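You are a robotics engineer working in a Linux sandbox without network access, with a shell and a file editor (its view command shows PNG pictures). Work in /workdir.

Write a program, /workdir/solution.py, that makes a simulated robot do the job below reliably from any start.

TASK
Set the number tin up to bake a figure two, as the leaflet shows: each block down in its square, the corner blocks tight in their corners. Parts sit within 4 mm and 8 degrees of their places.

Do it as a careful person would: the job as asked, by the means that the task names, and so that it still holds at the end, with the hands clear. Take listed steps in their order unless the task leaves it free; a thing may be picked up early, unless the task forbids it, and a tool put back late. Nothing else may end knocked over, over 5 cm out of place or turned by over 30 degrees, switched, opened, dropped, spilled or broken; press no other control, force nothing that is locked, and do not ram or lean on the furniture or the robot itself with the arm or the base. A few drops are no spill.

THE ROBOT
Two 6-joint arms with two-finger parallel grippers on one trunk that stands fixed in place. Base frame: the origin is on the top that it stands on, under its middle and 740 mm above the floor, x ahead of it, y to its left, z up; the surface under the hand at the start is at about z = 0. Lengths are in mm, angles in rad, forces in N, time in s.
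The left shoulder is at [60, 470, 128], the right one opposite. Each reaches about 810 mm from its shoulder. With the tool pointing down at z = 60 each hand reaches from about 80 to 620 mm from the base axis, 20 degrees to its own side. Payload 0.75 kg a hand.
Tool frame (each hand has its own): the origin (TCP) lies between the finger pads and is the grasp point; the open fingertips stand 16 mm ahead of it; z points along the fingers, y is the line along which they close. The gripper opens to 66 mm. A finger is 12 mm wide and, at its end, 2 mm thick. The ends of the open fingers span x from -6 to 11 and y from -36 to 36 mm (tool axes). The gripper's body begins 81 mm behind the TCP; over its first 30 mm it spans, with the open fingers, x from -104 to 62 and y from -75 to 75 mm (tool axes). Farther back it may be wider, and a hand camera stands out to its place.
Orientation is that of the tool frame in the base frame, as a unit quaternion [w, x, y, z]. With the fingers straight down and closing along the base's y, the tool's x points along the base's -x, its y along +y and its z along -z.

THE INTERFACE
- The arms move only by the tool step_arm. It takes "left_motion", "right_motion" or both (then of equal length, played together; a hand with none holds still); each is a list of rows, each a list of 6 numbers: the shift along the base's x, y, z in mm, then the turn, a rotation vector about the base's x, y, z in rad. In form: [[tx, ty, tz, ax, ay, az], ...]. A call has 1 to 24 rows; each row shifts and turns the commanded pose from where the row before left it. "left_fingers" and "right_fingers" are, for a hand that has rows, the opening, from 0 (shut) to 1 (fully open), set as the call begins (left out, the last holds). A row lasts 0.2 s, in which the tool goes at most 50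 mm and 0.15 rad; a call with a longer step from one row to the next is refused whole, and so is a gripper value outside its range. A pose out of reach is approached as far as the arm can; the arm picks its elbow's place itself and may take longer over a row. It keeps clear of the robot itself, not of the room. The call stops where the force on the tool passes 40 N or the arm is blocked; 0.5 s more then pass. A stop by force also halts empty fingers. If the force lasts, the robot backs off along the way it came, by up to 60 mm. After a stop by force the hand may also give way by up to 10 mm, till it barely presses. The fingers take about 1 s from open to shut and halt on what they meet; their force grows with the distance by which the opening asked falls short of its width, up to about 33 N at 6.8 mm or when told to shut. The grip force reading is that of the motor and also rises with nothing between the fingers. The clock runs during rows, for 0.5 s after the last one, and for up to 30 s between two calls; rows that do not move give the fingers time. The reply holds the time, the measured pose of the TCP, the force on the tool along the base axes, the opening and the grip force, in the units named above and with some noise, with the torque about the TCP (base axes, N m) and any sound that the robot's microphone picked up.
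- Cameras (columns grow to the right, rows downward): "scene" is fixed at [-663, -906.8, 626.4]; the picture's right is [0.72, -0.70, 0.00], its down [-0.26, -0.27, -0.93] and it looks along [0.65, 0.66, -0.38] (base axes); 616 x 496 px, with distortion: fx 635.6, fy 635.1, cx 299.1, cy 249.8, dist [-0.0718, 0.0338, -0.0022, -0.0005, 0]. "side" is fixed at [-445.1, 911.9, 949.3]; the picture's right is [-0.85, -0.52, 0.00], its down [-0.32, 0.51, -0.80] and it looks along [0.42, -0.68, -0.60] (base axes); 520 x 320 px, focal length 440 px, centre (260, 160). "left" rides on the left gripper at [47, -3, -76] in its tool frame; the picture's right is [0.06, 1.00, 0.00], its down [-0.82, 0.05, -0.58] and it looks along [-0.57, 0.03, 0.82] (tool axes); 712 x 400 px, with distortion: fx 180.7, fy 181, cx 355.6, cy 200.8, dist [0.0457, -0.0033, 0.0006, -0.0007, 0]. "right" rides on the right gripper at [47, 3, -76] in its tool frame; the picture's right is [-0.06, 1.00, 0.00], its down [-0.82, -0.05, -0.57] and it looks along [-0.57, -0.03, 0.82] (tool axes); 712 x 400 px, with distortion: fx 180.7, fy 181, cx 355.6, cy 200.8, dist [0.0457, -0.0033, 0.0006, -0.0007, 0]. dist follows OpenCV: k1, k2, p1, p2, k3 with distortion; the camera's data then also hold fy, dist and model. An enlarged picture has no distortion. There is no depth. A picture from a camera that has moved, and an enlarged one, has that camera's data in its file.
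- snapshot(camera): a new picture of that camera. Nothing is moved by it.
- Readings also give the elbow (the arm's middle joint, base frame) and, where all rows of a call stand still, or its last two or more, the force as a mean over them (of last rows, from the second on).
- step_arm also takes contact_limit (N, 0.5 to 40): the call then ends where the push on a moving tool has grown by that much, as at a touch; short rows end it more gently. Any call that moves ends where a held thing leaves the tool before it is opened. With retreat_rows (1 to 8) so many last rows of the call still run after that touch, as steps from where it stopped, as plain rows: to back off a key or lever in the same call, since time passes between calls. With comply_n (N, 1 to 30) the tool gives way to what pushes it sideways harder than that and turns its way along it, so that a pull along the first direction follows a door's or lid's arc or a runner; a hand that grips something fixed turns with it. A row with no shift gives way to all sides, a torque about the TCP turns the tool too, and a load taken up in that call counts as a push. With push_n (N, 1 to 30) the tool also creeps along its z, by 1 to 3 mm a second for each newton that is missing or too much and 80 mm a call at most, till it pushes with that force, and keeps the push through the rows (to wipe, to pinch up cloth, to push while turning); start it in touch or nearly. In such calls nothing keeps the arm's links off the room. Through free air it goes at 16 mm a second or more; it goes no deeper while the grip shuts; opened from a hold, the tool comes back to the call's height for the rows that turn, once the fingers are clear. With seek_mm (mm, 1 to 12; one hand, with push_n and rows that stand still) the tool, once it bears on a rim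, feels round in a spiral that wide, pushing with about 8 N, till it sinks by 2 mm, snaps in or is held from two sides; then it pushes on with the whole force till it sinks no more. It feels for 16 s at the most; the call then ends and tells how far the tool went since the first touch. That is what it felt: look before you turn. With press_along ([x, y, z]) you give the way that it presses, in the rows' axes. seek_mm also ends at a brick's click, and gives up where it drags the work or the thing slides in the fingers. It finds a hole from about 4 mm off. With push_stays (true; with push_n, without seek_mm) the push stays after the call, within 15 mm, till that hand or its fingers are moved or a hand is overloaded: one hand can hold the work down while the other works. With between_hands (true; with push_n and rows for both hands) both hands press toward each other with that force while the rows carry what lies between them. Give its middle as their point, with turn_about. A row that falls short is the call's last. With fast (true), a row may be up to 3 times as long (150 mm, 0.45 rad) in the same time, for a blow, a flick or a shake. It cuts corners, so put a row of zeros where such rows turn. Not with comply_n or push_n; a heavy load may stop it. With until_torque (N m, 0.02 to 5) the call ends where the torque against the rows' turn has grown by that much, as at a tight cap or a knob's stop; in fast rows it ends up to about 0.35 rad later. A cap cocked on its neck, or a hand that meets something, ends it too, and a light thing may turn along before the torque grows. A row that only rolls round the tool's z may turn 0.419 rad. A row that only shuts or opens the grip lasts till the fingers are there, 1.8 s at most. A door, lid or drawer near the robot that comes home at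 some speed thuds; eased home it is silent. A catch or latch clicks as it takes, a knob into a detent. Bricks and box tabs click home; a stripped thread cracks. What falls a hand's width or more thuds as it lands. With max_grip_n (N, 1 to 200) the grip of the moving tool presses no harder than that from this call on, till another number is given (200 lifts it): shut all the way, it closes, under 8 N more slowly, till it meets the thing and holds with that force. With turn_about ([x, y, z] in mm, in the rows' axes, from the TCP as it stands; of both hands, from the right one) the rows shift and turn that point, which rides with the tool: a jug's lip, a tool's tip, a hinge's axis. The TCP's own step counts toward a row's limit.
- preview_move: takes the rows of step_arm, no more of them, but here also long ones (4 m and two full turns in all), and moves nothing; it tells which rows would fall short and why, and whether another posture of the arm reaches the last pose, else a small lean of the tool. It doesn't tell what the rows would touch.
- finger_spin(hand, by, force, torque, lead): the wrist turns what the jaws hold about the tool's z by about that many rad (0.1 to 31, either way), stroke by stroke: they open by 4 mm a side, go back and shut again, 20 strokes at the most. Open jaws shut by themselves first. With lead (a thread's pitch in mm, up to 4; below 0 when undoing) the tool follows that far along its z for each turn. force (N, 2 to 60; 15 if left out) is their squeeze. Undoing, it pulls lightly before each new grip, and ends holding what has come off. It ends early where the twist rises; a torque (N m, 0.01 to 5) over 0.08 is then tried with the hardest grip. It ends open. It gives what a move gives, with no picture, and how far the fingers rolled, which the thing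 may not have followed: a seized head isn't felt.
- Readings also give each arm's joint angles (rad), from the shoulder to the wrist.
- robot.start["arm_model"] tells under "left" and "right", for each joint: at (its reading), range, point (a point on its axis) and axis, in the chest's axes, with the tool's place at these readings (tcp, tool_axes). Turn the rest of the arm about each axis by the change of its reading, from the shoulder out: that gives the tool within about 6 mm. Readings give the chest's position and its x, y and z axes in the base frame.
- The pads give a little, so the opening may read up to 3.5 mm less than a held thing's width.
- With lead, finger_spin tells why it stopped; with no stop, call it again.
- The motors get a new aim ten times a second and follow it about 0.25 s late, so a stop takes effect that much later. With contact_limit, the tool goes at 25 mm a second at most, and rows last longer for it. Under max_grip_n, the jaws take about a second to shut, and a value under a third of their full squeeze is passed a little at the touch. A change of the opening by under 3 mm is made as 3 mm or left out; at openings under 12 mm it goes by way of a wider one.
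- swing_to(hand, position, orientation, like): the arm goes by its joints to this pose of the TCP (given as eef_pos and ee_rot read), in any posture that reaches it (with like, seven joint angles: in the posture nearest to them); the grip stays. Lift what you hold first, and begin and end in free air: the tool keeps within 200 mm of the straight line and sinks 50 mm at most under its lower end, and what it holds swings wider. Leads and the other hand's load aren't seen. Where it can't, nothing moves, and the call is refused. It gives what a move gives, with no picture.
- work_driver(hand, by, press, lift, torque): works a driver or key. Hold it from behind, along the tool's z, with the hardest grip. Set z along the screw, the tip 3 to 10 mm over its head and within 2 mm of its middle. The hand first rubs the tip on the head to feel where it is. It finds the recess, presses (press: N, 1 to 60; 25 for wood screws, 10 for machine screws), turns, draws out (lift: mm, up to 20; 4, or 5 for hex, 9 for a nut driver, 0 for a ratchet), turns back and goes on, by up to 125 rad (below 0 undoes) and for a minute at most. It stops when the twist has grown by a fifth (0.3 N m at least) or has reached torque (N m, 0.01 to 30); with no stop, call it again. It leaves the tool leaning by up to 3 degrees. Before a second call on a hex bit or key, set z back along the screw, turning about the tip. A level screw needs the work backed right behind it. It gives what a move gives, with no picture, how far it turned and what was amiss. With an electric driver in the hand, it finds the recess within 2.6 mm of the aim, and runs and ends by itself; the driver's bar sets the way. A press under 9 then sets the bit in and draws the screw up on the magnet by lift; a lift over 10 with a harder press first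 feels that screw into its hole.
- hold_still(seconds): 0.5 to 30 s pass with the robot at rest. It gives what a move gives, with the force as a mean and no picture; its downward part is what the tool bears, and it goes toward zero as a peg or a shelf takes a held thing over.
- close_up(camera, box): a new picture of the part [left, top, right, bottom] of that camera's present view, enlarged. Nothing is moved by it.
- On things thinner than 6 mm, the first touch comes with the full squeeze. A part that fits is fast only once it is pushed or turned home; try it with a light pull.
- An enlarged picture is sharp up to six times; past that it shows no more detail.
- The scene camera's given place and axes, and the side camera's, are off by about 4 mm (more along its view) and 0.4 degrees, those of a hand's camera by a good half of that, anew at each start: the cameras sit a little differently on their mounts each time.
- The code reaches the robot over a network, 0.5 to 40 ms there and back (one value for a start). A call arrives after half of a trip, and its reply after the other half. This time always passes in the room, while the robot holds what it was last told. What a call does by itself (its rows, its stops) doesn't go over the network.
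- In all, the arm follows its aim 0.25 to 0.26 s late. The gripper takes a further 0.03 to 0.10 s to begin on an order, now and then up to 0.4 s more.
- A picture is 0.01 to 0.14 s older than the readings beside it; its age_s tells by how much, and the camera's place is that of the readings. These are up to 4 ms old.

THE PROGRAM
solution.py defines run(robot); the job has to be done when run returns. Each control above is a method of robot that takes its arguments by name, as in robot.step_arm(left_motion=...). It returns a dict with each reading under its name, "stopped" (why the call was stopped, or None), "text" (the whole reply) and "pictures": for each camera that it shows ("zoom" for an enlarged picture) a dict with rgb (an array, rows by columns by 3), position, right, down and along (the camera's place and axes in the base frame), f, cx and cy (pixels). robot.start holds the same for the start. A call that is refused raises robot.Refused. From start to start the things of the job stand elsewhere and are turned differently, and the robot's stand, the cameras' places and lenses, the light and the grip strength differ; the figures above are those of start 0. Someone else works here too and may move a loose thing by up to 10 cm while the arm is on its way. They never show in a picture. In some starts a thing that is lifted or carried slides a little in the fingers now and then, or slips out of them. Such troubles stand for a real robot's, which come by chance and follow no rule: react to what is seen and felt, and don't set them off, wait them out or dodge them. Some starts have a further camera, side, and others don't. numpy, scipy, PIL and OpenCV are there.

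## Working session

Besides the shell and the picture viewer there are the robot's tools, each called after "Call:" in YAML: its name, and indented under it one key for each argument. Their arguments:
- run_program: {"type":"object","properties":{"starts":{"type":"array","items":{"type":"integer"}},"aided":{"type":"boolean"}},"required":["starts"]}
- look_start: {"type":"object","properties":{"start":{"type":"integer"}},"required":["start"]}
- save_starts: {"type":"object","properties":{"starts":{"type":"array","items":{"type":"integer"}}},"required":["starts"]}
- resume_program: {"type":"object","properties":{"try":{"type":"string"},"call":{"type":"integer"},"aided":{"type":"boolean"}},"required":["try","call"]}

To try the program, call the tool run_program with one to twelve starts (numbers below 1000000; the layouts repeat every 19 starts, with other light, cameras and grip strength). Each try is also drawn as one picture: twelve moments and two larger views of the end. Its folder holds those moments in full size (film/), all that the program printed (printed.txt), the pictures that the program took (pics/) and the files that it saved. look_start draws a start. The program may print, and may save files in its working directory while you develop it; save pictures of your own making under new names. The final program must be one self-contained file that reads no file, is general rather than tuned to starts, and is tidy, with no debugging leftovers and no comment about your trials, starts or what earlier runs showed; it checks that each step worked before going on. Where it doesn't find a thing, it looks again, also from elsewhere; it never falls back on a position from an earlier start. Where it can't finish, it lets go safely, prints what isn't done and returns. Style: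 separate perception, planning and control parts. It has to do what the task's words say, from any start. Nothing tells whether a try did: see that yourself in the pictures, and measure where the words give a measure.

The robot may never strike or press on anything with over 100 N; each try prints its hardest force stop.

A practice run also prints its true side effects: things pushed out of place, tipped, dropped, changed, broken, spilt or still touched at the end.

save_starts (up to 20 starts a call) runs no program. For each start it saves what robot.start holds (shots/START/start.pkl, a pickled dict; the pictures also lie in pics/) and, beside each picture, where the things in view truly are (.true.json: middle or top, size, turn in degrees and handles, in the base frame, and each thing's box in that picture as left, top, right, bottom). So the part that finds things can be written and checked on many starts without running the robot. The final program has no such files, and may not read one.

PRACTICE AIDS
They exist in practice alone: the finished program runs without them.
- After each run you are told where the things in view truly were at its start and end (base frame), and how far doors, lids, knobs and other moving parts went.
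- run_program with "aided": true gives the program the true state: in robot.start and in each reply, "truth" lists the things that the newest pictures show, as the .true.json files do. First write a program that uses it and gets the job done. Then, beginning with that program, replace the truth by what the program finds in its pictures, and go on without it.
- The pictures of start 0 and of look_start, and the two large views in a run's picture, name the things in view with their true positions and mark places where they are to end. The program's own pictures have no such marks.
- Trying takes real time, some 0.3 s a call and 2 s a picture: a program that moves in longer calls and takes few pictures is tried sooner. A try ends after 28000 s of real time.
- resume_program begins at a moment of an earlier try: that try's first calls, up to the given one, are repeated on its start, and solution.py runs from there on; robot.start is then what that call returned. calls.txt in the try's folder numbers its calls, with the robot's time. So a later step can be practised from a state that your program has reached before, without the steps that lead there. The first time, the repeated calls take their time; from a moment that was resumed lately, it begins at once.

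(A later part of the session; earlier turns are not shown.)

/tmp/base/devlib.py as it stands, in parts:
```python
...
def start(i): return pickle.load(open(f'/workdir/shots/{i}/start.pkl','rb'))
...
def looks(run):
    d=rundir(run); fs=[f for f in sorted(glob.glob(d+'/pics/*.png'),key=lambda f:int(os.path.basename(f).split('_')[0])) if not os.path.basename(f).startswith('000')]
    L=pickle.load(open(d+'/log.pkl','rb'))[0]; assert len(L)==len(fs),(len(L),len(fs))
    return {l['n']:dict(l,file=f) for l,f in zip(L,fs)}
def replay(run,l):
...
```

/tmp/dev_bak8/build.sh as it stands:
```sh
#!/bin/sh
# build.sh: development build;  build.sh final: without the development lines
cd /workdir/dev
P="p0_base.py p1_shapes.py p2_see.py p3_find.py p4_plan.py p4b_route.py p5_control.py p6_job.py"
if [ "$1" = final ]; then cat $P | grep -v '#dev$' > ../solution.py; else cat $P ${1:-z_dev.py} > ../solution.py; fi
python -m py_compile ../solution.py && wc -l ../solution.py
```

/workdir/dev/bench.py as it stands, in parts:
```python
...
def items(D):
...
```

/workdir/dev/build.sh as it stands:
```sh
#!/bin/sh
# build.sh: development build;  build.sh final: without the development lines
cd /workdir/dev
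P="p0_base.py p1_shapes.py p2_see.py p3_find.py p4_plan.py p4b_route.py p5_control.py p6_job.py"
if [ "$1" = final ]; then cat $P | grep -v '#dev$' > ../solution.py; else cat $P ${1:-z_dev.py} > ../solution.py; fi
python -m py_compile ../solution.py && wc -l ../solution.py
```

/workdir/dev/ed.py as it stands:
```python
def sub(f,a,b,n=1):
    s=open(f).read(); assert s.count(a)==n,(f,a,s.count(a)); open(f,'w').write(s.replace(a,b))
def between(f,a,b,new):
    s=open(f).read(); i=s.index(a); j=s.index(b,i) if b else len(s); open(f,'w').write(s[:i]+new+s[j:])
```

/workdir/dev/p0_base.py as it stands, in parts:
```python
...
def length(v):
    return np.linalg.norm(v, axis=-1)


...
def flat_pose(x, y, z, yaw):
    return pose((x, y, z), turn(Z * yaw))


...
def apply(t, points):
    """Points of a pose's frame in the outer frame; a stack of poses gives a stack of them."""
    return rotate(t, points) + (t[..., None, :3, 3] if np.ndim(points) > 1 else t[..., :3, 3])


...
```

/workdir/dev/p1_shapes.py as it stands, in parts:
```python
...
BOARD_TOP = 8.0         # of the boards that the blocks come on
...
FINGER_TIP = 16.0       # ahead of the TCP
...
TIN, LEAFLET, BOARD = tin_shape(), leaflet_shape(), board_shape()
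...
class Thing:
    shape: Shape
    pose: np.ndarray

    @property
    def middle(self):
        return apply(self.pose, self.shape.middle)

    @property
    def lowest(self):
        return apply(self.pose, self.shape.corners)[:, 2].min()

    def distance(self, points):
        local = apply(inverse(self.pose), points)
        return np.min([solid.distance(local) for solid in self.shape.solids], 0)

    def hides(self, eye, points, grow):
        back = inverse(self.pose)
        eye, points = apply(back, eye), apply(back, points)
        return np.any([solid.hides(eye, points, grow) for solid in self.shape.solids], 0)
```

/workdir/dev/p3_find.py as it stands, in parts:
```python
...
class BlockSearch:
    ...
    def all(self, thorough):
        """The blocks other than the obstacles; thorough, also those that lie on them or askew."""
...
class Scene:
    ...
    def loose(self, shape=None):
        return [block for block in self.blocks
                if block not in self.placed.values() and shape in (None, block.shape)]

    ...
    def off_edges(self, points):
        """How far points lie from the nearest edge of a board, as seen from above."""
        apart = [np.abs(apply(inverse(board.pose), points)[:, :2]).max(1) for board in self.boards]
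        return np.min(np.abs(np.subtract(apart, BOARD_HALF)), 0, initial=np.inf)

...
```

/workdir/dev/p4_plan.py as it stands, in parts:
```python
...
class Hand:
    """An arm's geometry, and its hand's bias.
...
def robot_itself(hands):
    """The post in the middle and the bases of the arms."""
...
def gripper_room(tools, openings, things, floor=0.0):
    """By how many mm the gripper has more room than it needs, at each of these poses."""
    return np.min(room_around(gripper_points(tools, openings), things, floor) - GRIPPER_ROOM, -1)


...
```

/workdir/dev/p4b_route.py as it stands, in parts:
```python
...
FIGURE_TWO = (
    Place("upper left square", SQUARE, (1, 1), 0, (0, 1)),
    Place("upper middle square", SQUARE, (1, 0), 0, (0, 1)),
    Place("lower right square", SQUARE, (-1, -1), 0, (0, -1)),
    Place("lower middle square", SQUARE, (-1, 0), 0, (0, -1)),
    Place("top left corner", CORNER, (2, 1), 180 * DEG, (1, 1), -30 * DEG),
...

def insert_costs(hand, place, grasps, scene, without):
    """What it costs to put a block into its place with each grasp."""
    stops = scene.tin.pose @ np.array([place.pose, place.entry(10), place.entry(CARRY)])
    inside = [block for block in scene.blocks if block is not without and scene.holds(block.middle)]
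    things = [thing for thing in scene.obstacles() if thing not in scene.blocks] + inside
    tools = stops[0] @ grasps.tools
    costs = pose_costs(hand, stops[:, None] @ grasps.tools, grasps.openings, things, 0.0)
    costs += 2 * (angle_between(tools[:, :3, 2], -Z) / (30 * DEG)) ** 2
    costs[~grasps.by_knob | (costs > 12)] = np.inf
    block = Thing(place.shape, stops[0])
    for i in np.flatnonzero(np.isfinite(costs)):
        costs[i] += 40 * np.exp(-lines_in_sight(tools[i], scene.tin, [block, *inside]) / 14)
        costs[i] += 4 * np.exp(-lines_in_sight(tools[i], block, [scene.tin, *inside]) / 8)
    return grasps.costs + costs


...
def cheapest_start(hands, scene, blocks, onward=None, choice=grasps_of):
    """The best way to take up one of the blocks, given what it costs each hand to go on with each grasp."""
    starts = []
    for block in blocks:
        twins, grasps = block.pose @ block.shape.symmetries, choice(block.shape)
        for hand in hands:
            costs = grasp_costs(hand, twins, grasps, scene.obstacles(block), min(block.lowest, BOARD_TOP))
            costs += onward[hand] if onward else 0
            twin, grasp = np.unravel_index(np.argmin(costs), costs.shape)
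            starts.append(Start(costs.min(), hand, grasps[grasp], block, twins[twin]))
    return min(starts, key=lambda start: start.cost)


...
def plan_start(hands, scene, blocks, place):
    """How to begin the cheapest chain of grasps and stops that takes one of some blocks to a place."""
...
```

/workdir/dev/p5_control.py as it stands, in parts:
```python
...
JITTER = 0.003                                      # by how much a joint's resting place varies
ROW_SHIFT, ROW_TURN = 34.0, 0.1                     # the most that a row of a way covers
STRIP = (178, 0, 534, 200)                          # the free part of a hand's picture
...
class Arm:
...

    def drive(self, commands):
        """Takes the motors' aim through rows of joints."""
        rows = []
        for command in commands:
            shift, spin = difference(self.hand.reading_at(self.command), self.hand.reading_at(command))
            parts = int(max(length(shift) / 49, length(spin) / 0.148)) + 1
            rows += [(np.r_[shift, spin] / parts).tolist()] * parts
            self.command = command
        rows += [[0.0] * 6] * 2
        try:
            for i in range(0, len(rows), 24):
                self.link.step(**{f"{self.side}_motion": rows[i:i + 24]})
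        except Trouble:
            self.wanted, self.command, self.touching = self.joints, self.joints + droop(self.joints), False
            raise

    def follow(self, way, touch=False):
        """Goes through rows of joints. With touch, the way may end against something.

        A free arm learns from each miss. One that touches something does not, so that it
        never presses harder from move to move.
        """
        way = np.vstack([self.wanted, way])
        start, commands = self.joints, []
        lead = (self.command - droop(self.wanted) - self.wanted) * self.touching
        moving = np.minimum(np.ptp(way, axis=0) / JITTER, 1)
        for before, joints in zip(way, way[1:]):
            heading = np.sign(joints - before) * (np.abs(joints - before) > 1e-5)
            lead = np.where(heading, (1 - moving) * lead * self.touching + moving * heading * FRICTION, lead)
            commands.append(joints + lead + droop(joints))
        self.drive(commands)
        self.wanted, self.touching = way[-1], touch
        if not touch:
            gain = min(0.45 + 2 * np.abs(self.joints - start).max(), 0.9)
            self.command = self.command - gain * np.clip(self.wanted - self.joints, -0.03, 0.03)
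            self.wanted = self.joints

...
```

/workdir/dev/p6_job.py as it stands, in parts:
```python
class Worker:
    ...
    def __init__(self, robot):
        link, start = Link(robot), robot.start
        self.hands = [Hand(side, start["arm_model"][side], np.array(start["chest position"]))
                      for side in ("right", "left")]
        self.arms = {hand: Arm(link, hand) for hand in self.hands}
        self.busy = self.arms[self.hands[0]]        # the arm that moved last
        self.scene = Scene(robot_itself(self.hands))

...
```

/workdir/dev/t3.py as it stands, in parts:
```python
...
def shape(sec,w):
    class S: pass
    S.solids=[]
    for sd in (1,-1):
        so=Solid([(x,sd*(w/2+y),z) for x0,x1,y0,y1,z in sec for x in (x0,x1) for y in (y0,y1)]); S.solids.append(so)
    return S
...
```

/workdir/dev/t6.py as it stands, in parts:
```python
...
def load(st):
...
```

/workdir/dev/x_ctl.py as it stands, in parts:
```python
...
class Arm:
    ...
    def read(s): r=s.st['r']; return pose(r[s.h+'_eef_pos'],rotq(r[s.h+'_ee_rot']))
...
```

```bash
cd /workdir; ls runs/028_start6016/pics | grep png | sed -n 50,85p | tr '\n' ' '; sed -n '/^def find_tin(/,/^def find_leaflet/p' /tmp/final_v1.py; sed -n '/^def find_board/,/^class /p' /tmp/final_v1.py | head -40
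```

```text
143_zoom.png 146_zoom.png 148_zoom.png 152_zoom.png 155_zoom.png 157_zoom.png 162_zoom.png 165_zoom.png 167_zoom.png 170_zoom.png 172_zoom.png 175_zoom.png 177_zoom.png 180_zoom.png 182_zoom.png 184_zoom.png 191_zoom.png 194_zoom.png 198_zoom.png 200_zoom.png 204_zoom.png 209_zoom.png 210_zoom.png 217_zoom.png 220_zoom.png 222_zoom.png 224_zoom.png 227_zoom.png 229_zoom.png 231_zoom.png 233_zoom.png 235_zoom.png 239_zoom.png 250_zoom.png 253_zoom.png 256_zoom.png def find_tin(view, obstacles):
    """Searches all that the picture shows of the table for the tin."""
    places = grid(np.arange(80, 520, 8), np.arange(-300, 300, 8))
    places = places[view.frames(view.project(np.c_[places, np.zeros(len(places))]))]
    if not len(places):
        return None
    leeway = (30, 30, 10, 0.1, 0.1, 0.1)
    fit = find_flat(view, TIN, places, np.arange(-40, 41, 4) * DEG, obstacles, 8, leeway)
    fit = on_right_squares(view, fit, obstacles, leeway)
    return fit if fit.support > 0.6 and fit.hits > 120 and tilt_of(fit.pose) < 12 * DEG else None


def find_tin_again(view, last, obstacles, placed):
    """Finds the tin, with the blocks that are placed in it, within half a square of its last pose."""
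    doubt = view.bias.doubt(view.reading)
    leeway = np.array([2, 2, 1.2, 0.008, 0.008, 0.015]) + doubt * np.array([6, 6, 4, 0.03, 0.03, 0.03])
    riders = [Thing(block.shape, inverse(last) @ block.pose) for block in placed]
    fit = fit_shape(view, TIN, last, obstacles, 3.5, leeway, riders)
    if fit.support < 0.85:
        steps = np.arange(-6, 7) * (1.5 + 2.5 * doubt)
        far = find_flat(view, TIN, last[:2, 3] + grid(steps, steps),
                        yaw_of(last) + np.arange(-8, 9, 2) * DEG, obstacles + placed, 4, 2 * leeway)
        for other in (fit_shape(view, TIN, far.pose, obstacles, 3.5, leeway, riders), far):
            jump = length(other.pose[:3, 3] - last[:3, 3]) / (20 + 60 * doubt)
            if other.merit > (1.3 - 0.25 * doubt + jump ** 2) * fit.merit:
                fit = other
    return fit if fit.support > min(0.55 + doubt / 2, 0.65) and fit.hits > 12 + 30 * doubt else None


def find_leaflet(view, tin):
def find_board(views, blocks, obstacles):
    """Searches some pictures for the board that these blocks came on."""
    if not blocks:
        return None
    steps = np.arange(-90, 91, 9)
    places = np.median([block.middle[:2] for block in blocks], 0) + grid(steps, steps)
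    fit = best_fit([find_flat(view, BOARD, places, np.arange(-45, 45, 4) * DEG, obstacles, 8,
                              (10, 10, 4, 0.02, 0.02, 0.1)) for view in views])
    return Thing(BOARD, fit.pose) if fit.support > 0.6 and fit.hits > 30 else None


@lru_cache
def search_attitudes(shape):
    """Rotations of a block, from likely to unlikely: resting, leaning, and all of them."""
    def spun(downs, count):
        spins = about(Z, np.arange(count) * 2 * np.pi / count)
        return [spins @ turn_between(down, -Z) for down in downs]

    def without_twins(attitudes):
        likeness = [np.einsum("nij,ij->n", attitudes, twin[:3, :3] @ turn([0.1, 0.2, 0.3]))
                    for twin in shape.symmetries]
        return attitudes[np.argmax(likeness, 0) == 0]

    heights, angles = np.linspace(-0.99, 0.99, 90), 2.4 * np.arange(90)
    sphere = np.c_[np.sqrt(1 - heights ** 2)[:, None] * np.c_[np.cos(angles), np.sin(angles)], heights]
    kinds = shape.resting_attitudes(36), spun(0.27 * compass(6) - Z, 28), spun(sphere, 20)
    return [without_twins(np.vstack(kind)) for kind in kinds]


class BlockSearch:
```

```bash
cd /workdir; python - <<'EOF'
import cv2,numpy as np
ims=[]
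for n in (152,155,157,162,170,177,180,182,184):
    im=cv2.imread(f'runs/028_start6016/pics/{n:03d}_zoom.png'); im=cv2.resize(im,None,fx=.7,fy=.7,interpolation=cv2.INTER_AREA); cv2.putText(im,str(n),(5,20),0,0.7,(0,255,255),2); ims.append(im)
cv2.imwrite('/tmp/v.png',np.vstack([np.hstack(ims[i:i+3]) for i in (0,3,6)]))
EOF
```

```text
(no output)
```

View /tmp/v.png

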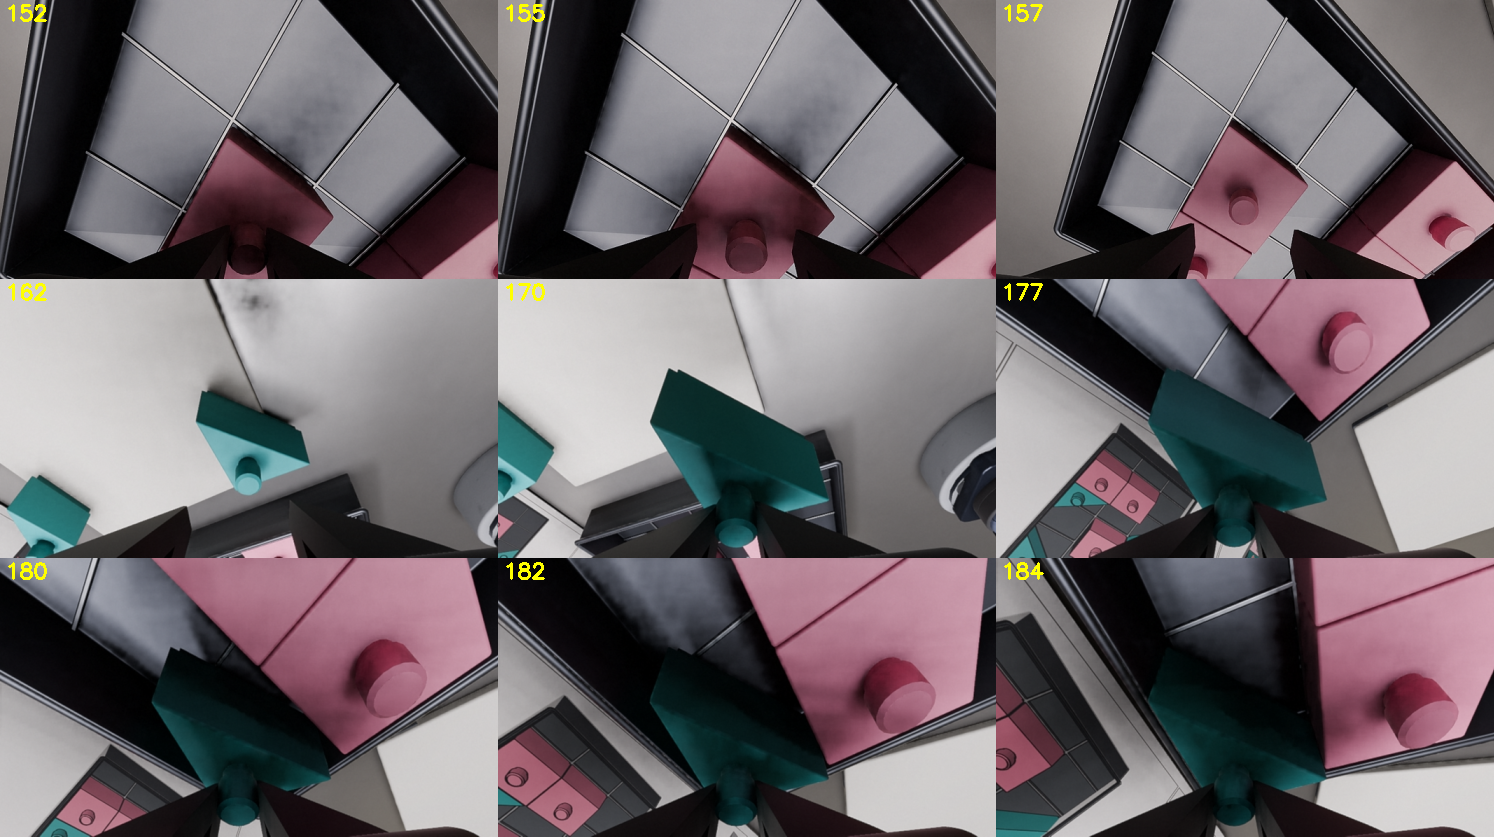

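```bash
cd /workdir; python - <<'EOF'
import cv2,numpy as np
ims=[]
for n in (191,194,198,200,204,209,210,217,220,222,224,227,229,231,233):
    im=cv2.imread(f'runs/028_start6016/pics/{n:03d}_zoom.png'); im=cv2.resize(im,None,fx=.7,fy=.7,interpolation=cv2.INTER_AREA); cv2.putText(im,str(n),(5,20),0,0.7,(0,255,255),2); ims.append(im)
cv2.imwrite('/tmp/v.png',np.vstack([np.hstack(ims[i:i+3]) for i in (0,3,6,9,12)]))
EOF
```

```text
(no output)
```

View /tmp/v.png

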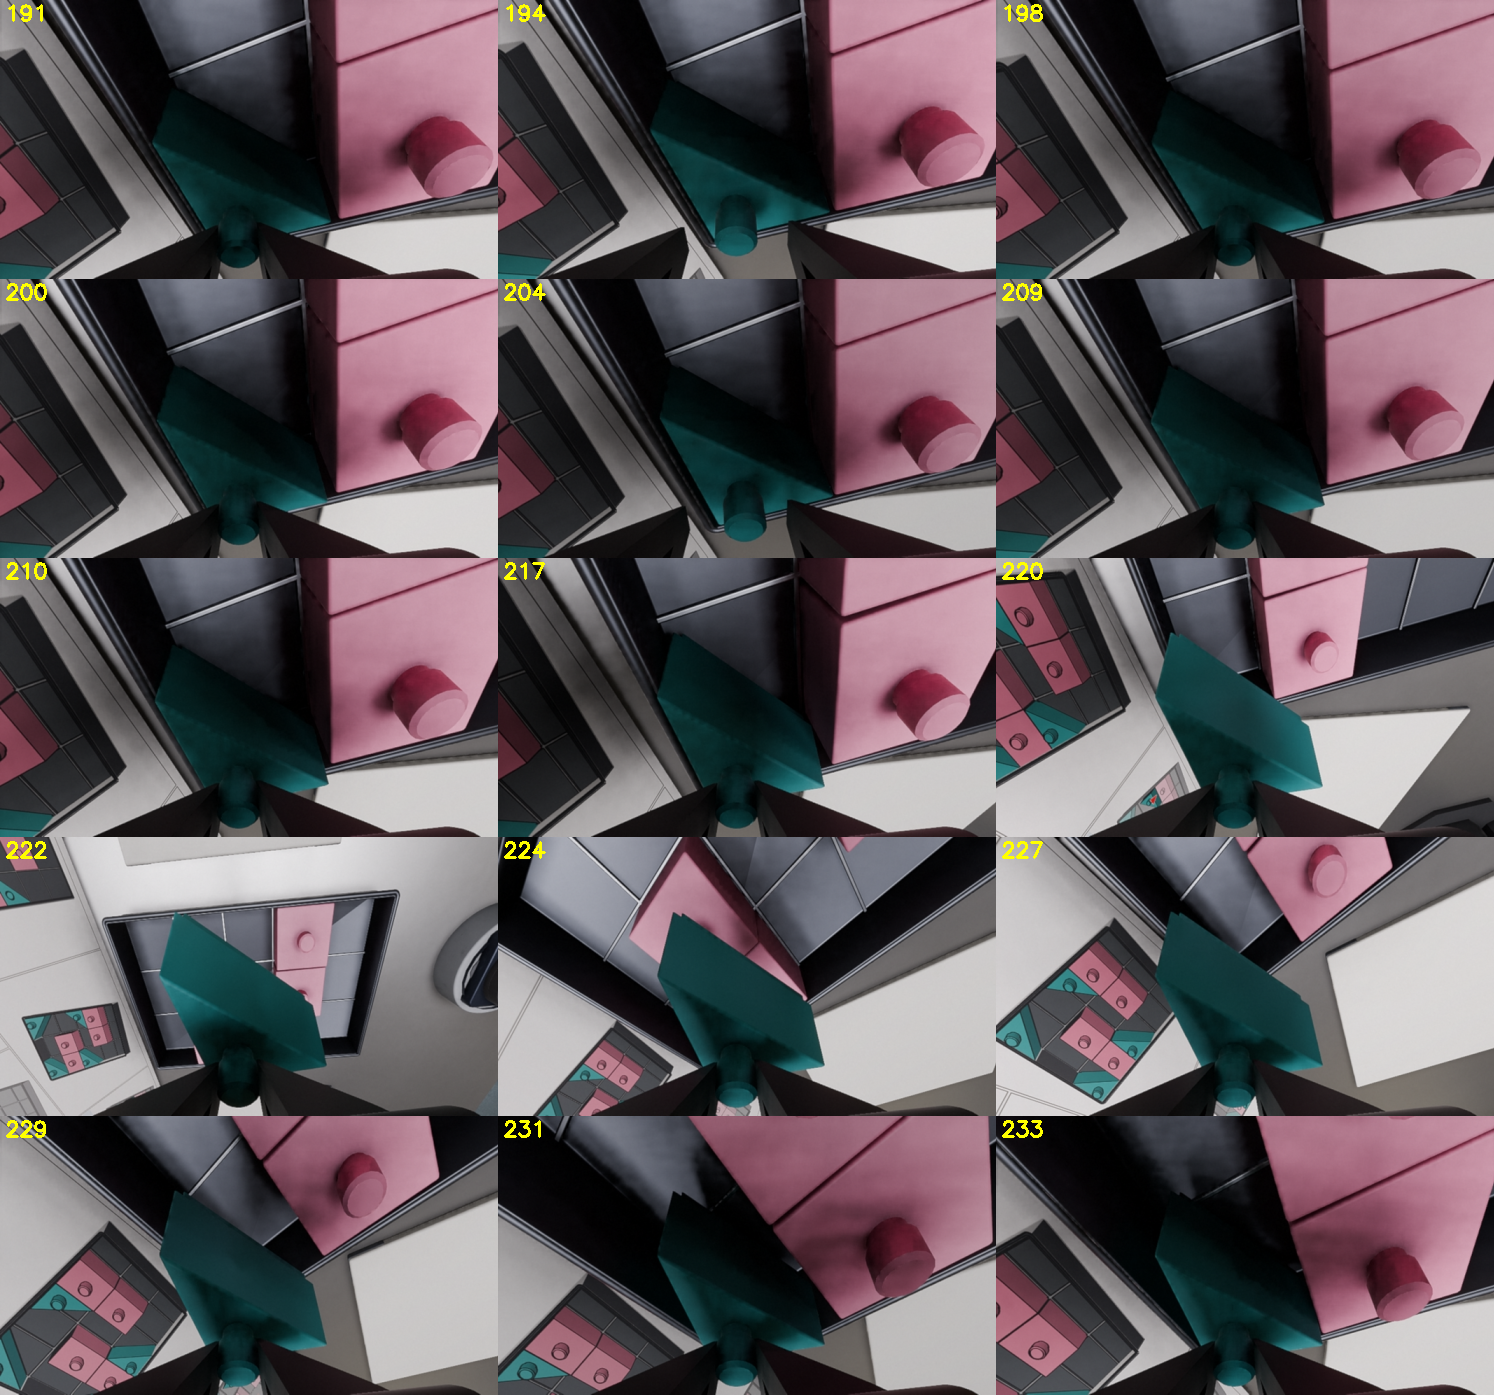

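```bash
cd /workdir/dev; cat > t77.py <<'EOF'
import glob,pickle,sys,numpy as np
F=[];big=[]
for pat in sys.argv[1].split(','):
  for f in sorted(glob.glob(f'/workdir/runs/{pat}_*/log.pkl')):
    L,M=pickle.load(open(f,'rb'))
    for n,k,r in M:
        s='right' if 'right_motion' in k else 'left'; v=np.array(r[s+'_contact_force']); a=np.linalg.norm(v)
        F.append((a,r[s+'_eef_pos'][2]))
        if a>16: big.append((f.split('/')[-2],n,round(a),v.round().tolist(),np.round(r[s+'_eef_pos']).tolist(),round(r[s+'_gripper_width']),len(k[s+'_motion']),k.get(s+'_fingers'),bool(r['stopped'])))
F=np.array(F); print(len(F)); 
for nm,m in (('high',F[:,1]>130),('low',F[:,1]<=130)): print(nm,m.sum(),np.percentile(F[m,0],[50,90,99,99.9,100]).round(1))
print(len(big))
for b in sorted(big,key=lambda b:-b[2])[:45]: print(*b)
EOF
python t77.py 019,020,023,024,026,029; grep -h -i "board" ../runs/029_*/log.txt | head
```

```text
15838
high 5414 [ 4.8  9.  11.9 13.4 15.3]
low 10424 [ 3.4  9.2 14.3 21.7 33.1]
65
024_start4014 282 33 [-5.0, -6.0, 32.0] [291.0, -397.0, 21.0] 44 3 None False
029_start6010 230 27 [7.0, -1.0, 26.0] [216.0, -379.0, 26.0] 57 5 None False
023_start3016 305 26 [-5.0, -7.0, 24.0] [150.0, -225.0, 38.0] 43 3 None False
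026_start5010 568 25 [-3.0, -6.0, 24.0] [148.0, -254.0, 67.0] 14 3 None False
023_start2014 359 24 [-4.0, -3.0, 23.0] [250.0, -338.0, 65.0] 13 3 None False
026_start5023 181 24 [4.0, 2.0, 24.0] [164.0, 270.0, 61.0] 13 3 None False
023_start2014 213 23 [-6.0, -4.0, 22.0] [240.0, -344.0, 66.0] 13 3 None False
026_start5013 152 23 [-0.0, -2.0, 23.0] [148.0, 202.0, 48.0] 44 3 None False
023_start2014 285 22 [-4.0, -2.0, 22.0] [249.0, -339.0, 66.0] 13 3 None False
023_start2014 309 22 [-6.0, -3.0, 21.0] [249.0, -338.0, 68.0] 13 3 None False
023_start2014 443 22 [-7.0, -7.0, 19.0] [291.0, -224.0, 47.0] 44 3 None False
024_start4023 270 22 [-3.0, -5.0, 21.0] [138.0, -227.0, 43.0] 44 3 None False
026_start5017 143 22 [-6.0, 6.0, 20.0] [318.0, 269.0, 50.0] 49 3 None False
023_start2014 189 21 [-3.0, -4.0, 20.0] [243.0, -333.0, 66.0] 13 3 None False
023_start2014 212 21 [-5.0, -4.0, 20.0] [239.0, -345.0, 67.0] 13 3 None False
023_start2014 238 21 [-3.0, -3.0, 20.0] [249.0, -340.0, 67.0] 13 3 None False
023_start2014 284 21 [-4.0, -2.0, 20.0] [248.0, -340.0, 67.0] 13 3 None False
023_start3004 263 21 [-0.0, 1.0, 21.0] [156.0, 254.0, 64.0] 13 3 None False
023_start3004 356 21 [-3.0, -4.0, 21.0] [150.0, -223.0, 43.0] 43 3 None False
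023_start3004 384 21 [2.0, -0.0, 21.0] [152.0, 252.0, 61.0] 13 3 None False
023_start3007 286 21 [-1.0, -5.0, 21.0] [153.0, -223.0, 49.0] 44 3 None False
026_start5002 427 21 [-2.0, -1.0, 21.0] [310.0, -355.0, 22.0] 43 3 None False
026_start5010 170 21 [-2.0, -12.0, 17.0] [196.0, 73.0, 72.0] 37 3 None False
026_start5019 405 21 [-2.0, -2.0, 20.0] [133.0, -220.0, 45.0] 44 3 None False
023_start3011 284 20 [-4.0, -4.0, 19.0] [312.0, -214.0, 55.0] 43 3 None False
026_start5023 258 20 [0.0, 1.0, 20.0] [153.0, 264.0, 68.0] 13 3 None False
023_start3002 307 19 [1.0, -3.0, 19.0] [159.0, -218.0, 68.0] 13 3 None False
023_start3008 272 19 [1.0, -2.0, 19.0] [247.0, -342.0, 78.0] 13 3 None False
024_start4014 281 19 [-3.0, -4.0, 18.0] [290.0, -398.0, 22.0] 44 3 None False
026_start5010 309 19 [-5.0, 2.0, 18.0] [387.0, 407.0, 68.0] 14 3 None False
026_start5010 338 19 [3.0, 1.0, 19.0] [219.0, 328.0, 25.0] 13 3 None False
026_start5010 688 19 [3.0, 1.0, 18.0] [159.0, -220.0, 61.0] 13 3 None False
026_start5023 120 19 [-0.0, 2.0, 18.0] [157.0, 253.0, 50.0] 44 3 None False
023_start2014 261 18 [3.0, -7.0, 16.0] [254.0, -348.0, 69.0] 13 3 None False
023_start2023 281 18 [-2.0, -1.0, 18.0] [310.0, -221.0, 53.0] 44 3 None False
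023_start3008 259 18 [2.0, -8.0, 17.0] [217.0, -423.0, 30.0] 36 5 None False
026_start5002 176 18 [-4.0, 1.0, 17.0] [313.0, -353.0, 68.0] 14 3 None False
026_start5010 168 18 [-2.0, -11.0, 14.0] [196.0, 71.0, 72.0] 37 3 None False
029_start6010 302 18 [-2.0, 0.0, 18.0] [273.0, -398.0, 62.0] 13 3 None False
019_start1009 331 17 [-1.0, -3.0, 17.0] [295.0, -217.0, 47.0] 44 5 None False
019_start1012 376 17 [-1.0, -2.0, 17.0] [293.0, -222.0, 58.0] 44 6 None False
020_start2020 292 17 [-3.0, 1.0, 17.0] [239.0, -333.0, 74.0] 13 6 None False
023_start2016 357 17 [2.0, 2.0, 16.0] [161.0, -215.0, 57.0] 13 3 None False
023_start3004 171 17 [3.0, -1.0, 16.0] [362.0, -278.0, 78.0] 13 3 None False
023_start3007 352 17 [-1.0, -1.0, 17.0] [290.0, -221.0, 54.0] 44 3 None False
board hits 72 support 0.96 at [334. 209.  -2.]
board hits 92 support 0.95 at [ 331. -287.   -5.]
board hits 61 support 0.94 at [237. 223.  -3.]
board hits 61 support 0.97 at [ 230. -246.   -4.]
board hits 71 support 0.94 at [260. 256.  -1.]
board hits 94 support 0.96 at [ 285. -205.   -2.]
```

```bash
cd /workdir/dev; python - <<'EOF'
from ed import *
import glob
def S(a,b):
    fs=[f for f in glob.glob('p*.py') if a in open(f).read()]
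    assert len(fs)==1,(a,fs)
    sub(fs[0],a,b)
S('''def insert_costs(hand, place, grasps, scene, without):
''','''def edge_costs(scene, block, tools, openings):
    """Near a board's edge the fingers had better stay as high as the board could stand over the block."""
    if np.all(scene.off_edges(block.middle[None]) > 60):
        return 0.0
    return 0.6 * np.maximum(-gripper_room(tools, openings, [], block.lowest + BOARD_TOP), 0)


def insert_costs(hand, place, grasps, scene, without):
''')
S('''        twins, grasps = block.pose @ block.shape.symmetries, choice(block.shape)
        for hand in hands:
''','''        twins, grasps = block.pose @ block.shape.symmetries, choice(block.shape)
        by_edge = edge_costs(scene, block, twins[:, None] @ grasps.tools, grasps.openings)
        for hand in hands:
''')
S('''            costs += onward[hand] if onward else 0
''','''            costs += by_edge + (onward[hand] if onward else 0)
''')
S('''ROW_SHIFT, ROW_TURN = 34.0, 0.1 ''','''CONTACT = 20.0                                      # N; more than friction alone shows
ROW_SHIFT, ROW_TURN = 34.0, 0.1 ''')
S('''        self.wanted, self.touching = way[-1], touch
        if not touch:
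''','''        self.wanted, self.touching = way[-1], touch or self.force > CONTACT
        if not self.touching:
''')
S('''    def drive(self, commands):
''','''    @property
    def force(self):
        return length(self.link.readings[f"{self.side}_contact_force"])

    def drive(self, commands):
''')
EOF
sed -i 's/Near a board.s edge the fingers had better stay as high as the board could stand over the block\./Near a board'"'"'s edge the fingers should stay above the board, even if the block lies beside it./' p4*.py
./build.sh; grep -n "Near a board" p4*.py; cat devlib.py | head -60; cat > t78.py <<'EOF'
from devlib import *
import time
run='029_start6010'; L=looks(run)
v,sc,load=replay(run,L[227])
print(sc.boards,[b.middle.round() for b in sc.loose()])
EOF
python t78.py
```

```text
2432 ../solution.py
p4b_route.py:182:    """Near a board's edge the fingers should stay above the board, even if the block lies beside it."""
import sys,pickle,json,glob,time,os
sys.path.insert(0,'/workdir')
for f in sorted(glob.glob('/workdir/dev/p[0-9]*_*.py')): exec(compile(open(f).read(),f,'exec'))
from mont import mont
np.set_printoptions(precision=2,suppress=True,linewidth=200)
def rotq(q): return Rotation.from_quat([q[1],q[2],q[3],q[0]]).as_matrix()
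def rview(r,h,p,offset=np.zeros(3)):
    T=pose(r[h+'_eef_pos'],rotq(r[h+'_ee_rot'])); return View(p,T,T@pose(offset),offset,r[h+'_gripper_width'])
def start(i): return pickle.load(open(f'/workdir/shots/{i}/start.pkl','rb'))
def canvas(v,k=1): return cv2.resize(v.rgb[:,:,::-1].astype(np.uint8),None,fx=k,fy=k,interpolation=cv2.INTER_CUBIC)
def draw(im,v,shape,at,k=1,col=(0,0,255),obst=()):
    P=apply(at,shape.lines_from(apply(inverse(at),v.eye))[0])
    if obst is not None: P=P[v.sees(P,obst)]
    for u in (v.project(P)+.5)*k-.5:
        if abs(u).max()<5000: cv2.circle(im,(int(round(u[0]*4)),int(round(u[1]*4))),3,col,-1,cv2.LINE_AA,2)
def truth(s):
    out=[]
    for f in sorted(glob.glob(f'/workdir/shots/{s%19}/pics/000_*.true.json')):
        for t in json.load(open(f))['things']:
            if not any(o['name']==t['name'] and o['centre']==t['centre'] for o in out): out.append(t)
    return out
SH=dict(S=SQUARE,C=CORNER,T=TIN,L=LEAFLET)
def rundir(run): return glob.glob(f'/workdir/runs/{run}' if '_' in run else f'/workdir/runs/*_start{run}')[-1] if '_' in run else sorted(glob.glob(f'/workdir/runs/*_start{run}'))[-1]
def looks(run):
    d=rundir(run); fs=[f for f in sorted(glob.glob(d+'/pics/*.png'),key=lambda f:int(os.path.basename(f).split('_')[0])) if not os.path.basename(f).startswith('000')]
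    L=pickle.load(open(d+'/log.pkl','rb'))[0]; assert len(L)==len(fs),(len(L),len(fs))
    return {l['n']:dict(l,file=f) for l,f in zip(L,fs)}
def replay(run,l):
    f=l['file']; b=Bias(); b.sag,b.rise,b.offset=l['bias']; b.levelled_at=l.get('lev')
    v=View(dict(l['pic'],rgb=cv2.imread(f)[:,:,::-1]),l['reading'],l['opening'],b,l['white']); sc=Scene([])
    for k,p,pl in l['things']:
        t=Thing(SH[k],p.copy())
        if k=='T': sc.tin=t
        elif k=='L': sc.leaflet=t
        else:
            sc.blocks.append(t)
            if pl: sc.placed[len(sc.placed)]=t
    return v,sc,l['load'] and Thing(SH[l['load'][0]],l['load'][1].copy())
def drawfit(im,v,shape,at,obst,k=1):
    m=match_lines(v,shape,at,obst,0.8)
    if m is None: return
    pts,found=m.points,m.found&(np.abs(m.gaps)<m.reach/2)
    for u,f in zip((v.project(pts)+.5)*k-.5,found): cv2.circle(im,(int(round(u[0]*4)),int(round(u[1]*4))),4,(0,200,0) if f else (0,0,255),-1,cv2.LINE_AA,2)
def true_rel(l,v,sc,at):
    """truth of the block nearest to pose `at`, in the true tin's frame"""
    T=l['truth'] or []; tin=[t for t in T if t['name']=='number tin']
    if not tin: return None
    F=flat_pose(*tin[0]['centre'][:2],0,wrap(tin[0]['yaw']+90,180)*DEG); me=apply(sc.in_tin(at),(0,0,33))
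    B=[(apply(inverse(F),t['centre']),t) for t in T if t['name'].endswith('tin block')]
    c,t=min(B,key=lambda b:length(b[0]-me)); return c,t['yaw']-yaw_of(F)/DEG,t['tilt'],t['foot_top_z']
[] [array([ 197., -386.,   17.]), array([ 125., -172.,   22.])]
```

Call:
look_start:
  start: 6000

```text
time_s: 0.0
left_eef_pos: [343.2, 80.0, 217.2]
left_ee_rot: [-0.005, 0.003, 1.0, 0.006]
left_contact_force: [-0.2, 0.3, -0.3]
left_torque: [-0.02, 0.03, 0.01]
left_gripper_width: 66.0
left_gripper_force: 0.1
left_joint angles: [0.942, 0.471, 0.0, 0.937, 0.002, 1.751, 0.937]
left_elbow: [171.1, 317.1, 368.0]
right_eef_pos: [343.5, -237.5, 238.7]
right_ee_rot: [-0.005, -0.002, 1.0, -0.004]
right_contact_force: [-0.2, -0.2, 0.0]
right_torque: [-0.04, 0.02, -0.05]
right_gripper_width: 66.0
right_gripper_force: 0.1
right_joint angles: [0.688, 0.035, 0.0, 1.494, 0.0, 1.628, 0.682]
right_elbow: [114.1, -426.1, 426.0]
chest position: [-0.0, -0.0, 127.9]
chest axes: [[1.0, 0.0, 0.0], [0.0, 1.0, 0.0], [0.0, 0.0, 1.0]]
pictures: runs/030_start6000/pics/000_scene.png, runs/030_start6000/pics/000_right.png, runs/030_start6000/pics/000_left.png, runs/030_start6000/pics/000_side.png
```

View /workdir/runs/030_start6000/pics/000_side.png

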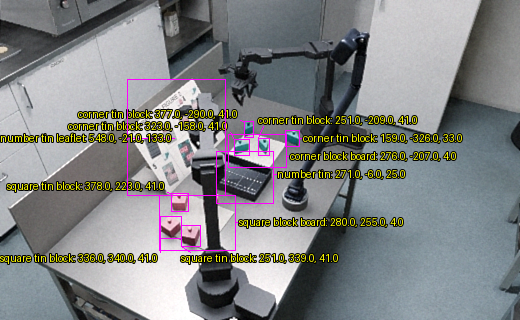

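```bash
cd /workdir; cat runs/030_start6000/pics/000_side.json | head -c 1500; echo; ls runs/027_start6000/pics | grep png | sed -n '1,16p;$p' | tr '\n' ' '; python - <<'EOF'
import cv2,glob,os,numpy as np
fs=sorted([f for f in glob.glob('runs/027_start6000/pics/*.png') if not os.path.basename(f).startswith('000')],key=lambda f:int(os.path.basename(f).split('_')[0]))
a,b=cv2.imread(fs[6]),cv2.imread(fs[-1]); print(a.shape,b.shape)
cv2.imwrite('/tmp/v.png',np.hstack([a,b]))
EOF
cd dev; cat > t78.py <<'EOF'
from devlib import *
import time
run='029_start6010'; L=looks(run); S=start(0)
hands=[Hand(s,S['arm_model'][s],np.array(S['chest position'])) for s in ('right','left')]
v,sc,load=replay(run,L[227]); sc.fixtures=robot_itself(hands); hands[0].bias=v.bias
sc.placed={FIGURE_TWO[i]:b for i,b in sc.placed.items()}
for boards in ([],[Thing(BOARD,flat_pose(230,-246,0,0))]):
    sc.boards=boards; t=time.time()
    st=plan_start(hands,sc,sc.loose()[:1],FIGURE_TWO[6]); T=st.twin@st.grasp.tools
    print(round(st.cost,1),T[:3,3],T[:3,2],'tips over floor',apply(T,FINGER_TIP*Z)[2]-st.block.lowest,time.time()-t)
EOF
python t78.py
```

```text
{"position": [-416.4, 1110.2, 1244.2], "right": [-0.8912, -0.4537, 0.0], "down": [-0.2976, 0.5847, -0.7547], "along": [0.3424, -0.6726, -0.6561], "f": 439.6, "cx": 260.0, "cy": 160.0, "age_s": 0.025}
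000_left.png 000_right.png 000_scene.png 000_side.png 004_zoom.png 006_zoom.png 008_zoom.png 012_zoom.png 015_zoom.png 017_zoom.png 020_left.png 024_zoom.png 027_zoom.png 029_zoom.png 033_zoom.png 035_zoom.png 303_zoom.png (400, 712, 3) (398, 712, 3)
28.9 [ 219.02 -375.22   18.28] [-0.45 -0.11 -0.89] tips over floor 4.849124682350498 5.7752180099487305
29.4 [ 194.26 -383.91   42.19] [-0.45 -0.11 -0.89] tips over floor 28.76021107319003 4.150015115737915Traceback (most recent call last):
  File "<stdin>", line 4, in <module>
    return _nx.concatenate(arrs, 1, dtype=dtype, casting=casting)
           ~~~~~~~~~~~~~~~^^^^^^^^^^^^^^^^^^^^^^^^^^^^^^^^^^^^^^^
ValueError: all the input array dimensions except for the concatenation axis must match exactly, but along dimension 0, the array at index 0 has size 400 and the array at index 1 has size 398
```

View /tmp/v.png

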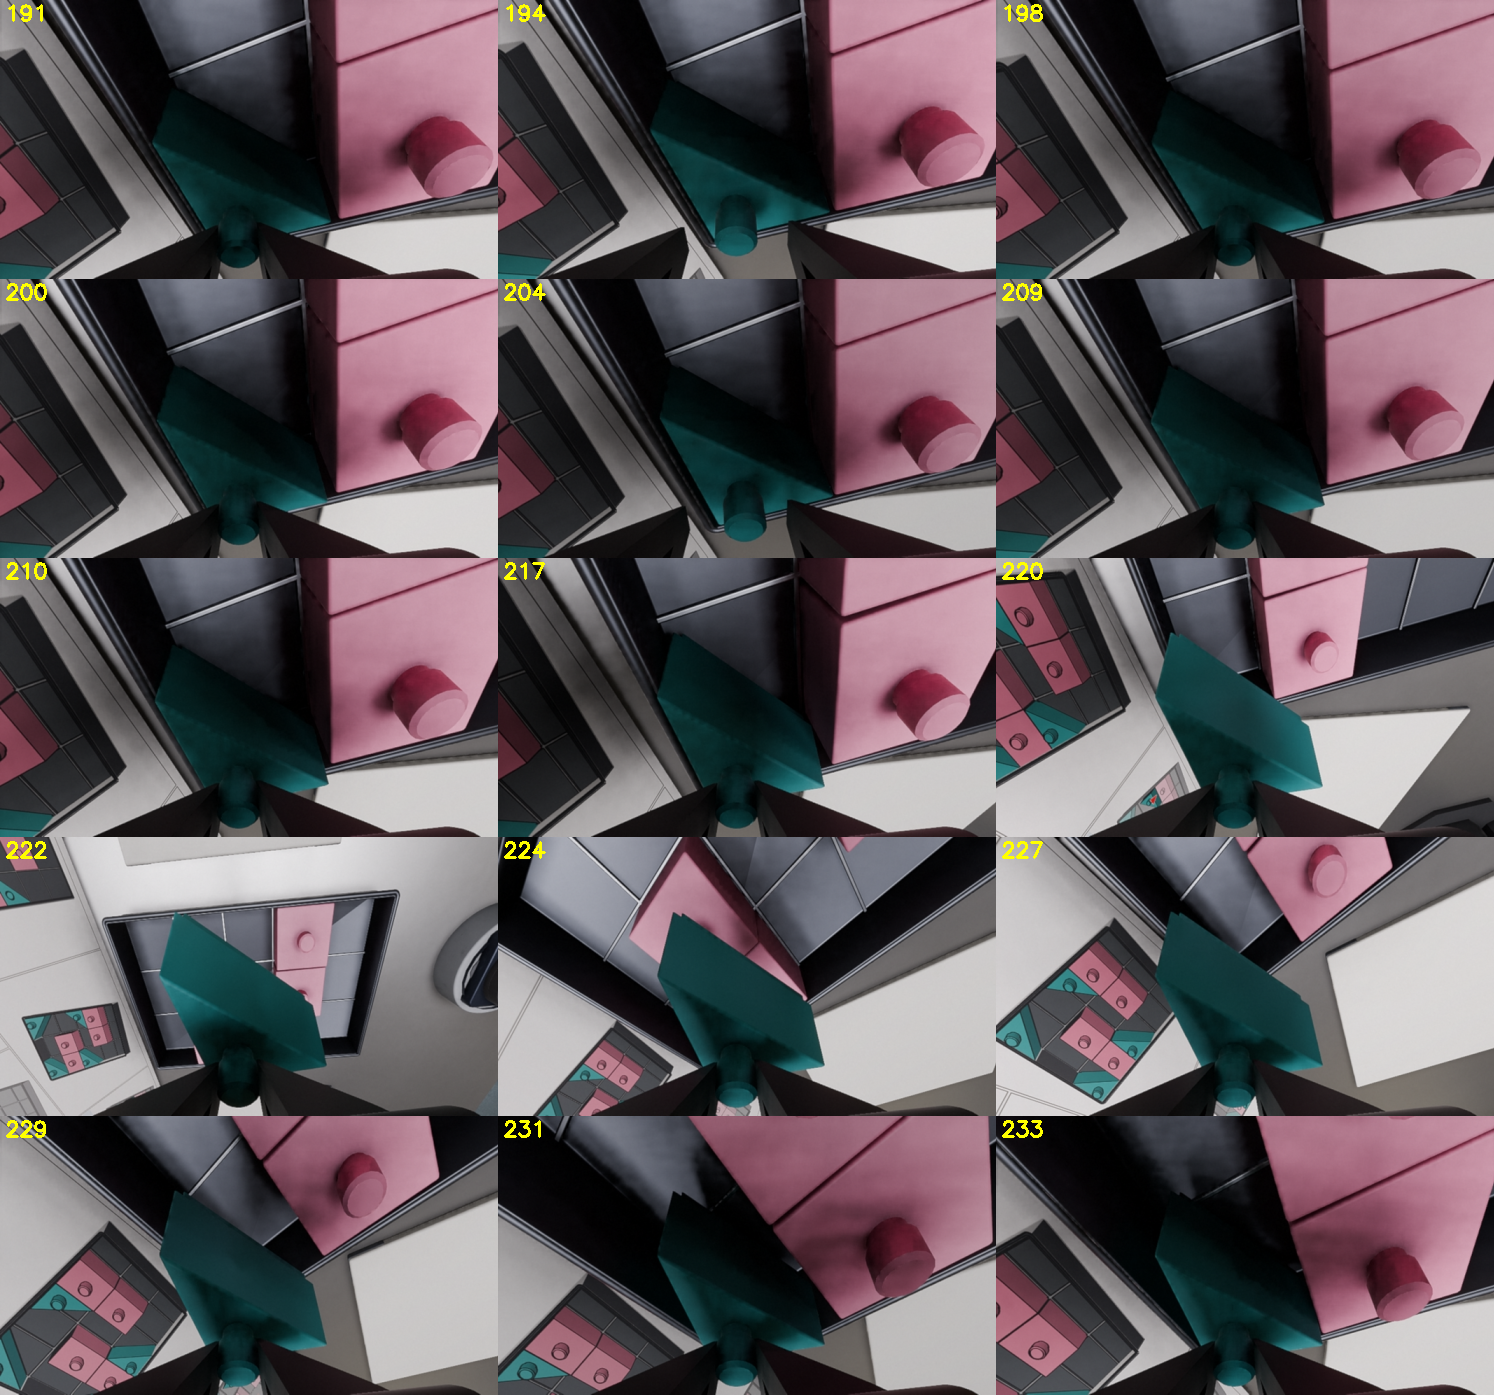

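```bash
cd /workdir; python - <<'EOF'
import cv2,glob,os,numpy as np
fs=sorted([f for f in glob.glob('runs/027_start6000/pics/*.png') if not os.path.basename(f).startswith('000')],key=lambda f:int(os.path.basename(f).split('_')[0]))
a,b=cv2.imread(fs[6])[:398],cv2.imread(fs[-1])
cv2.imwrite('/tmp/v.png',np.vstack([cv2.resize(a,None,fx=2,fy=2,interpolation=cv2.INTER_CUBIC)[:560],cv2.resize(b,None,fx=2,fy=2)]))
EOF
ls -d runs/*; cat dev/z_leaf.py | head -20
```

```text
runs/002_start4
runs/003_start4
runs/004_start1
runs/005_start4
runs/006_start4
runs/007_start4
runs/008_start4
runs/009_start19
runs/009_start20
runs/009_start21
runs/009_start22
runs/009_start23
runs/009_start24
runs/009_start25
runs/009_start26
runs/009_start27
runs/009_start28
runs/010_start12
runs/011_start12
runs/011_start25
runs/011_start27
runs/012_start12
runs/012_start7
runs/013_start12
runs/013_start3
runs/013_start7
runs/014_start0
runs/014_start1
runs/014_start10
runs/014_start11
runs/014_start14
runs/014_start2
runs/014_start5
runs/014_start6
runs/014_start8
runs/014_start9
runs/015_start0
runs/015_start13
runs/015_start14
runs/015_start15
runs/015_start16
runs/015_start17
runs/015_start18
runs/015_start2
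runs/015_start4
runs/015_start5
runs/016_start0
runs/016_start114
runs/016_start115
runs/016_start116
runs/016_start119
runs/016_start120
runs/016_start122
runs/016_start123
runs/016_start124
runs/016_start125
runs/016_start126
runs/016_start128
runs/017_start123
runs/017_start133
runs/017_start134
runs/017_start135
runs/017_start136
runs/017_start138
runs/017_start139
runs/017_start140
runs/017_start142
runs/017_start143
runs/017_start147
runs/017_start161
runs/018_start123
runs/018_start134
runs/019_start1001
runs/019_start1002
runs/019_start1003
runs/019_start1004
runs/019_start1005
runs/019_start1006
runs/019_start1007
runs/019_start1008
runs/019_start1009
runs/019_start1012
runs/019_start1013
runs/019_start123
runs/020_start2014
runs/020_start2015
runs/020_start2016
runs/020_start2017
runs/020_start2018
runs/020_start2019
runs/020_start2020
runs/020_start2021
runs/020_start2022
runs/020_start2023
runs/020_start2025
runs/020_start2026
runs/021_start3
runs/021_start4
runs/022_start4
runs/023_start126
runs/023_start2014
runs/023_start2015
runs/023_start2016
runs/023_start2023
runs/023_start3002
runs/023_start3003
runs/023_start3004
runs/023_start3007
runs/023_start3008
runs/023_start3011
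runs/023_start3016
runs/024_start4009
runs/024_start4010
runs/024_start4011
runs/024_start4012
runs/024_start4014
runs/024_start4015
runs/024_start4018
runs/024_start4021
runs/024_start4023
runs/024_start4025
runs/024_start4026
runs/024_start4027
runs/025_start5000
runs/025_start5001
runs/025_start5002
runs/025_start5003
runs/025_start5004
runs/025_start5005
runs/025_start5006
runs/025_start5007
runs/025_start5008
runs/025_start5009
runs/025_start5010
runs/025_start5011
runs/026_start5002
runs/026_start5008
runs/026_start5010
runs/026_start5012
runs/026_start5013
runs/026_start5014
runs/026_start5015
runs/026_start5016
runs/026_start5017
runs/026_start5018
runs/026_start5019
runs/026_start5023
runs/027_start6000
runs/027_start6001
runs/027_start6002
runs/027_start6003
runs/027_start6004
runs/027_start6005
runs/027_start6006
runs/027_start6007
runs/027_start6008
runs/027_start6009
runs/027_start6010
runs/027_start6011
runs/028_start6012
runs/028_start6013
runs/028_start6014
runs/028_start6015
runs/028_start6016
runs/028_start6017
runs/028_start6018
runs/028_start6019
runs/028_start6020
runs/028_start6023
runs/028_start6025
runs/028_start6028
runs/029_start6002
runs/029_start6010
runs/029_start6016
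runs/030_start6000

def run(robot):
    t=[t for t in robot.start['truth'] if 'leaflet' in t['name']][0]; p=robot.start['pictures']['scene']
    c=np.array(t['centre'])-np.array(p['position']); u=p['cx']+p['f']*(c@p['right'])/(c@p['along']); v=p['cy']+p['f']*(c@p['down'])/(c@p['along'])
    z=robot.close_up(camera='scene',box=[int(u-75),int(v-70),int(u+75),int(v+70)])['pictures']['zoom']
    cv2.imwrite('leaf.png',np.asarray(z['rgb'])[:,:,::-1])
```

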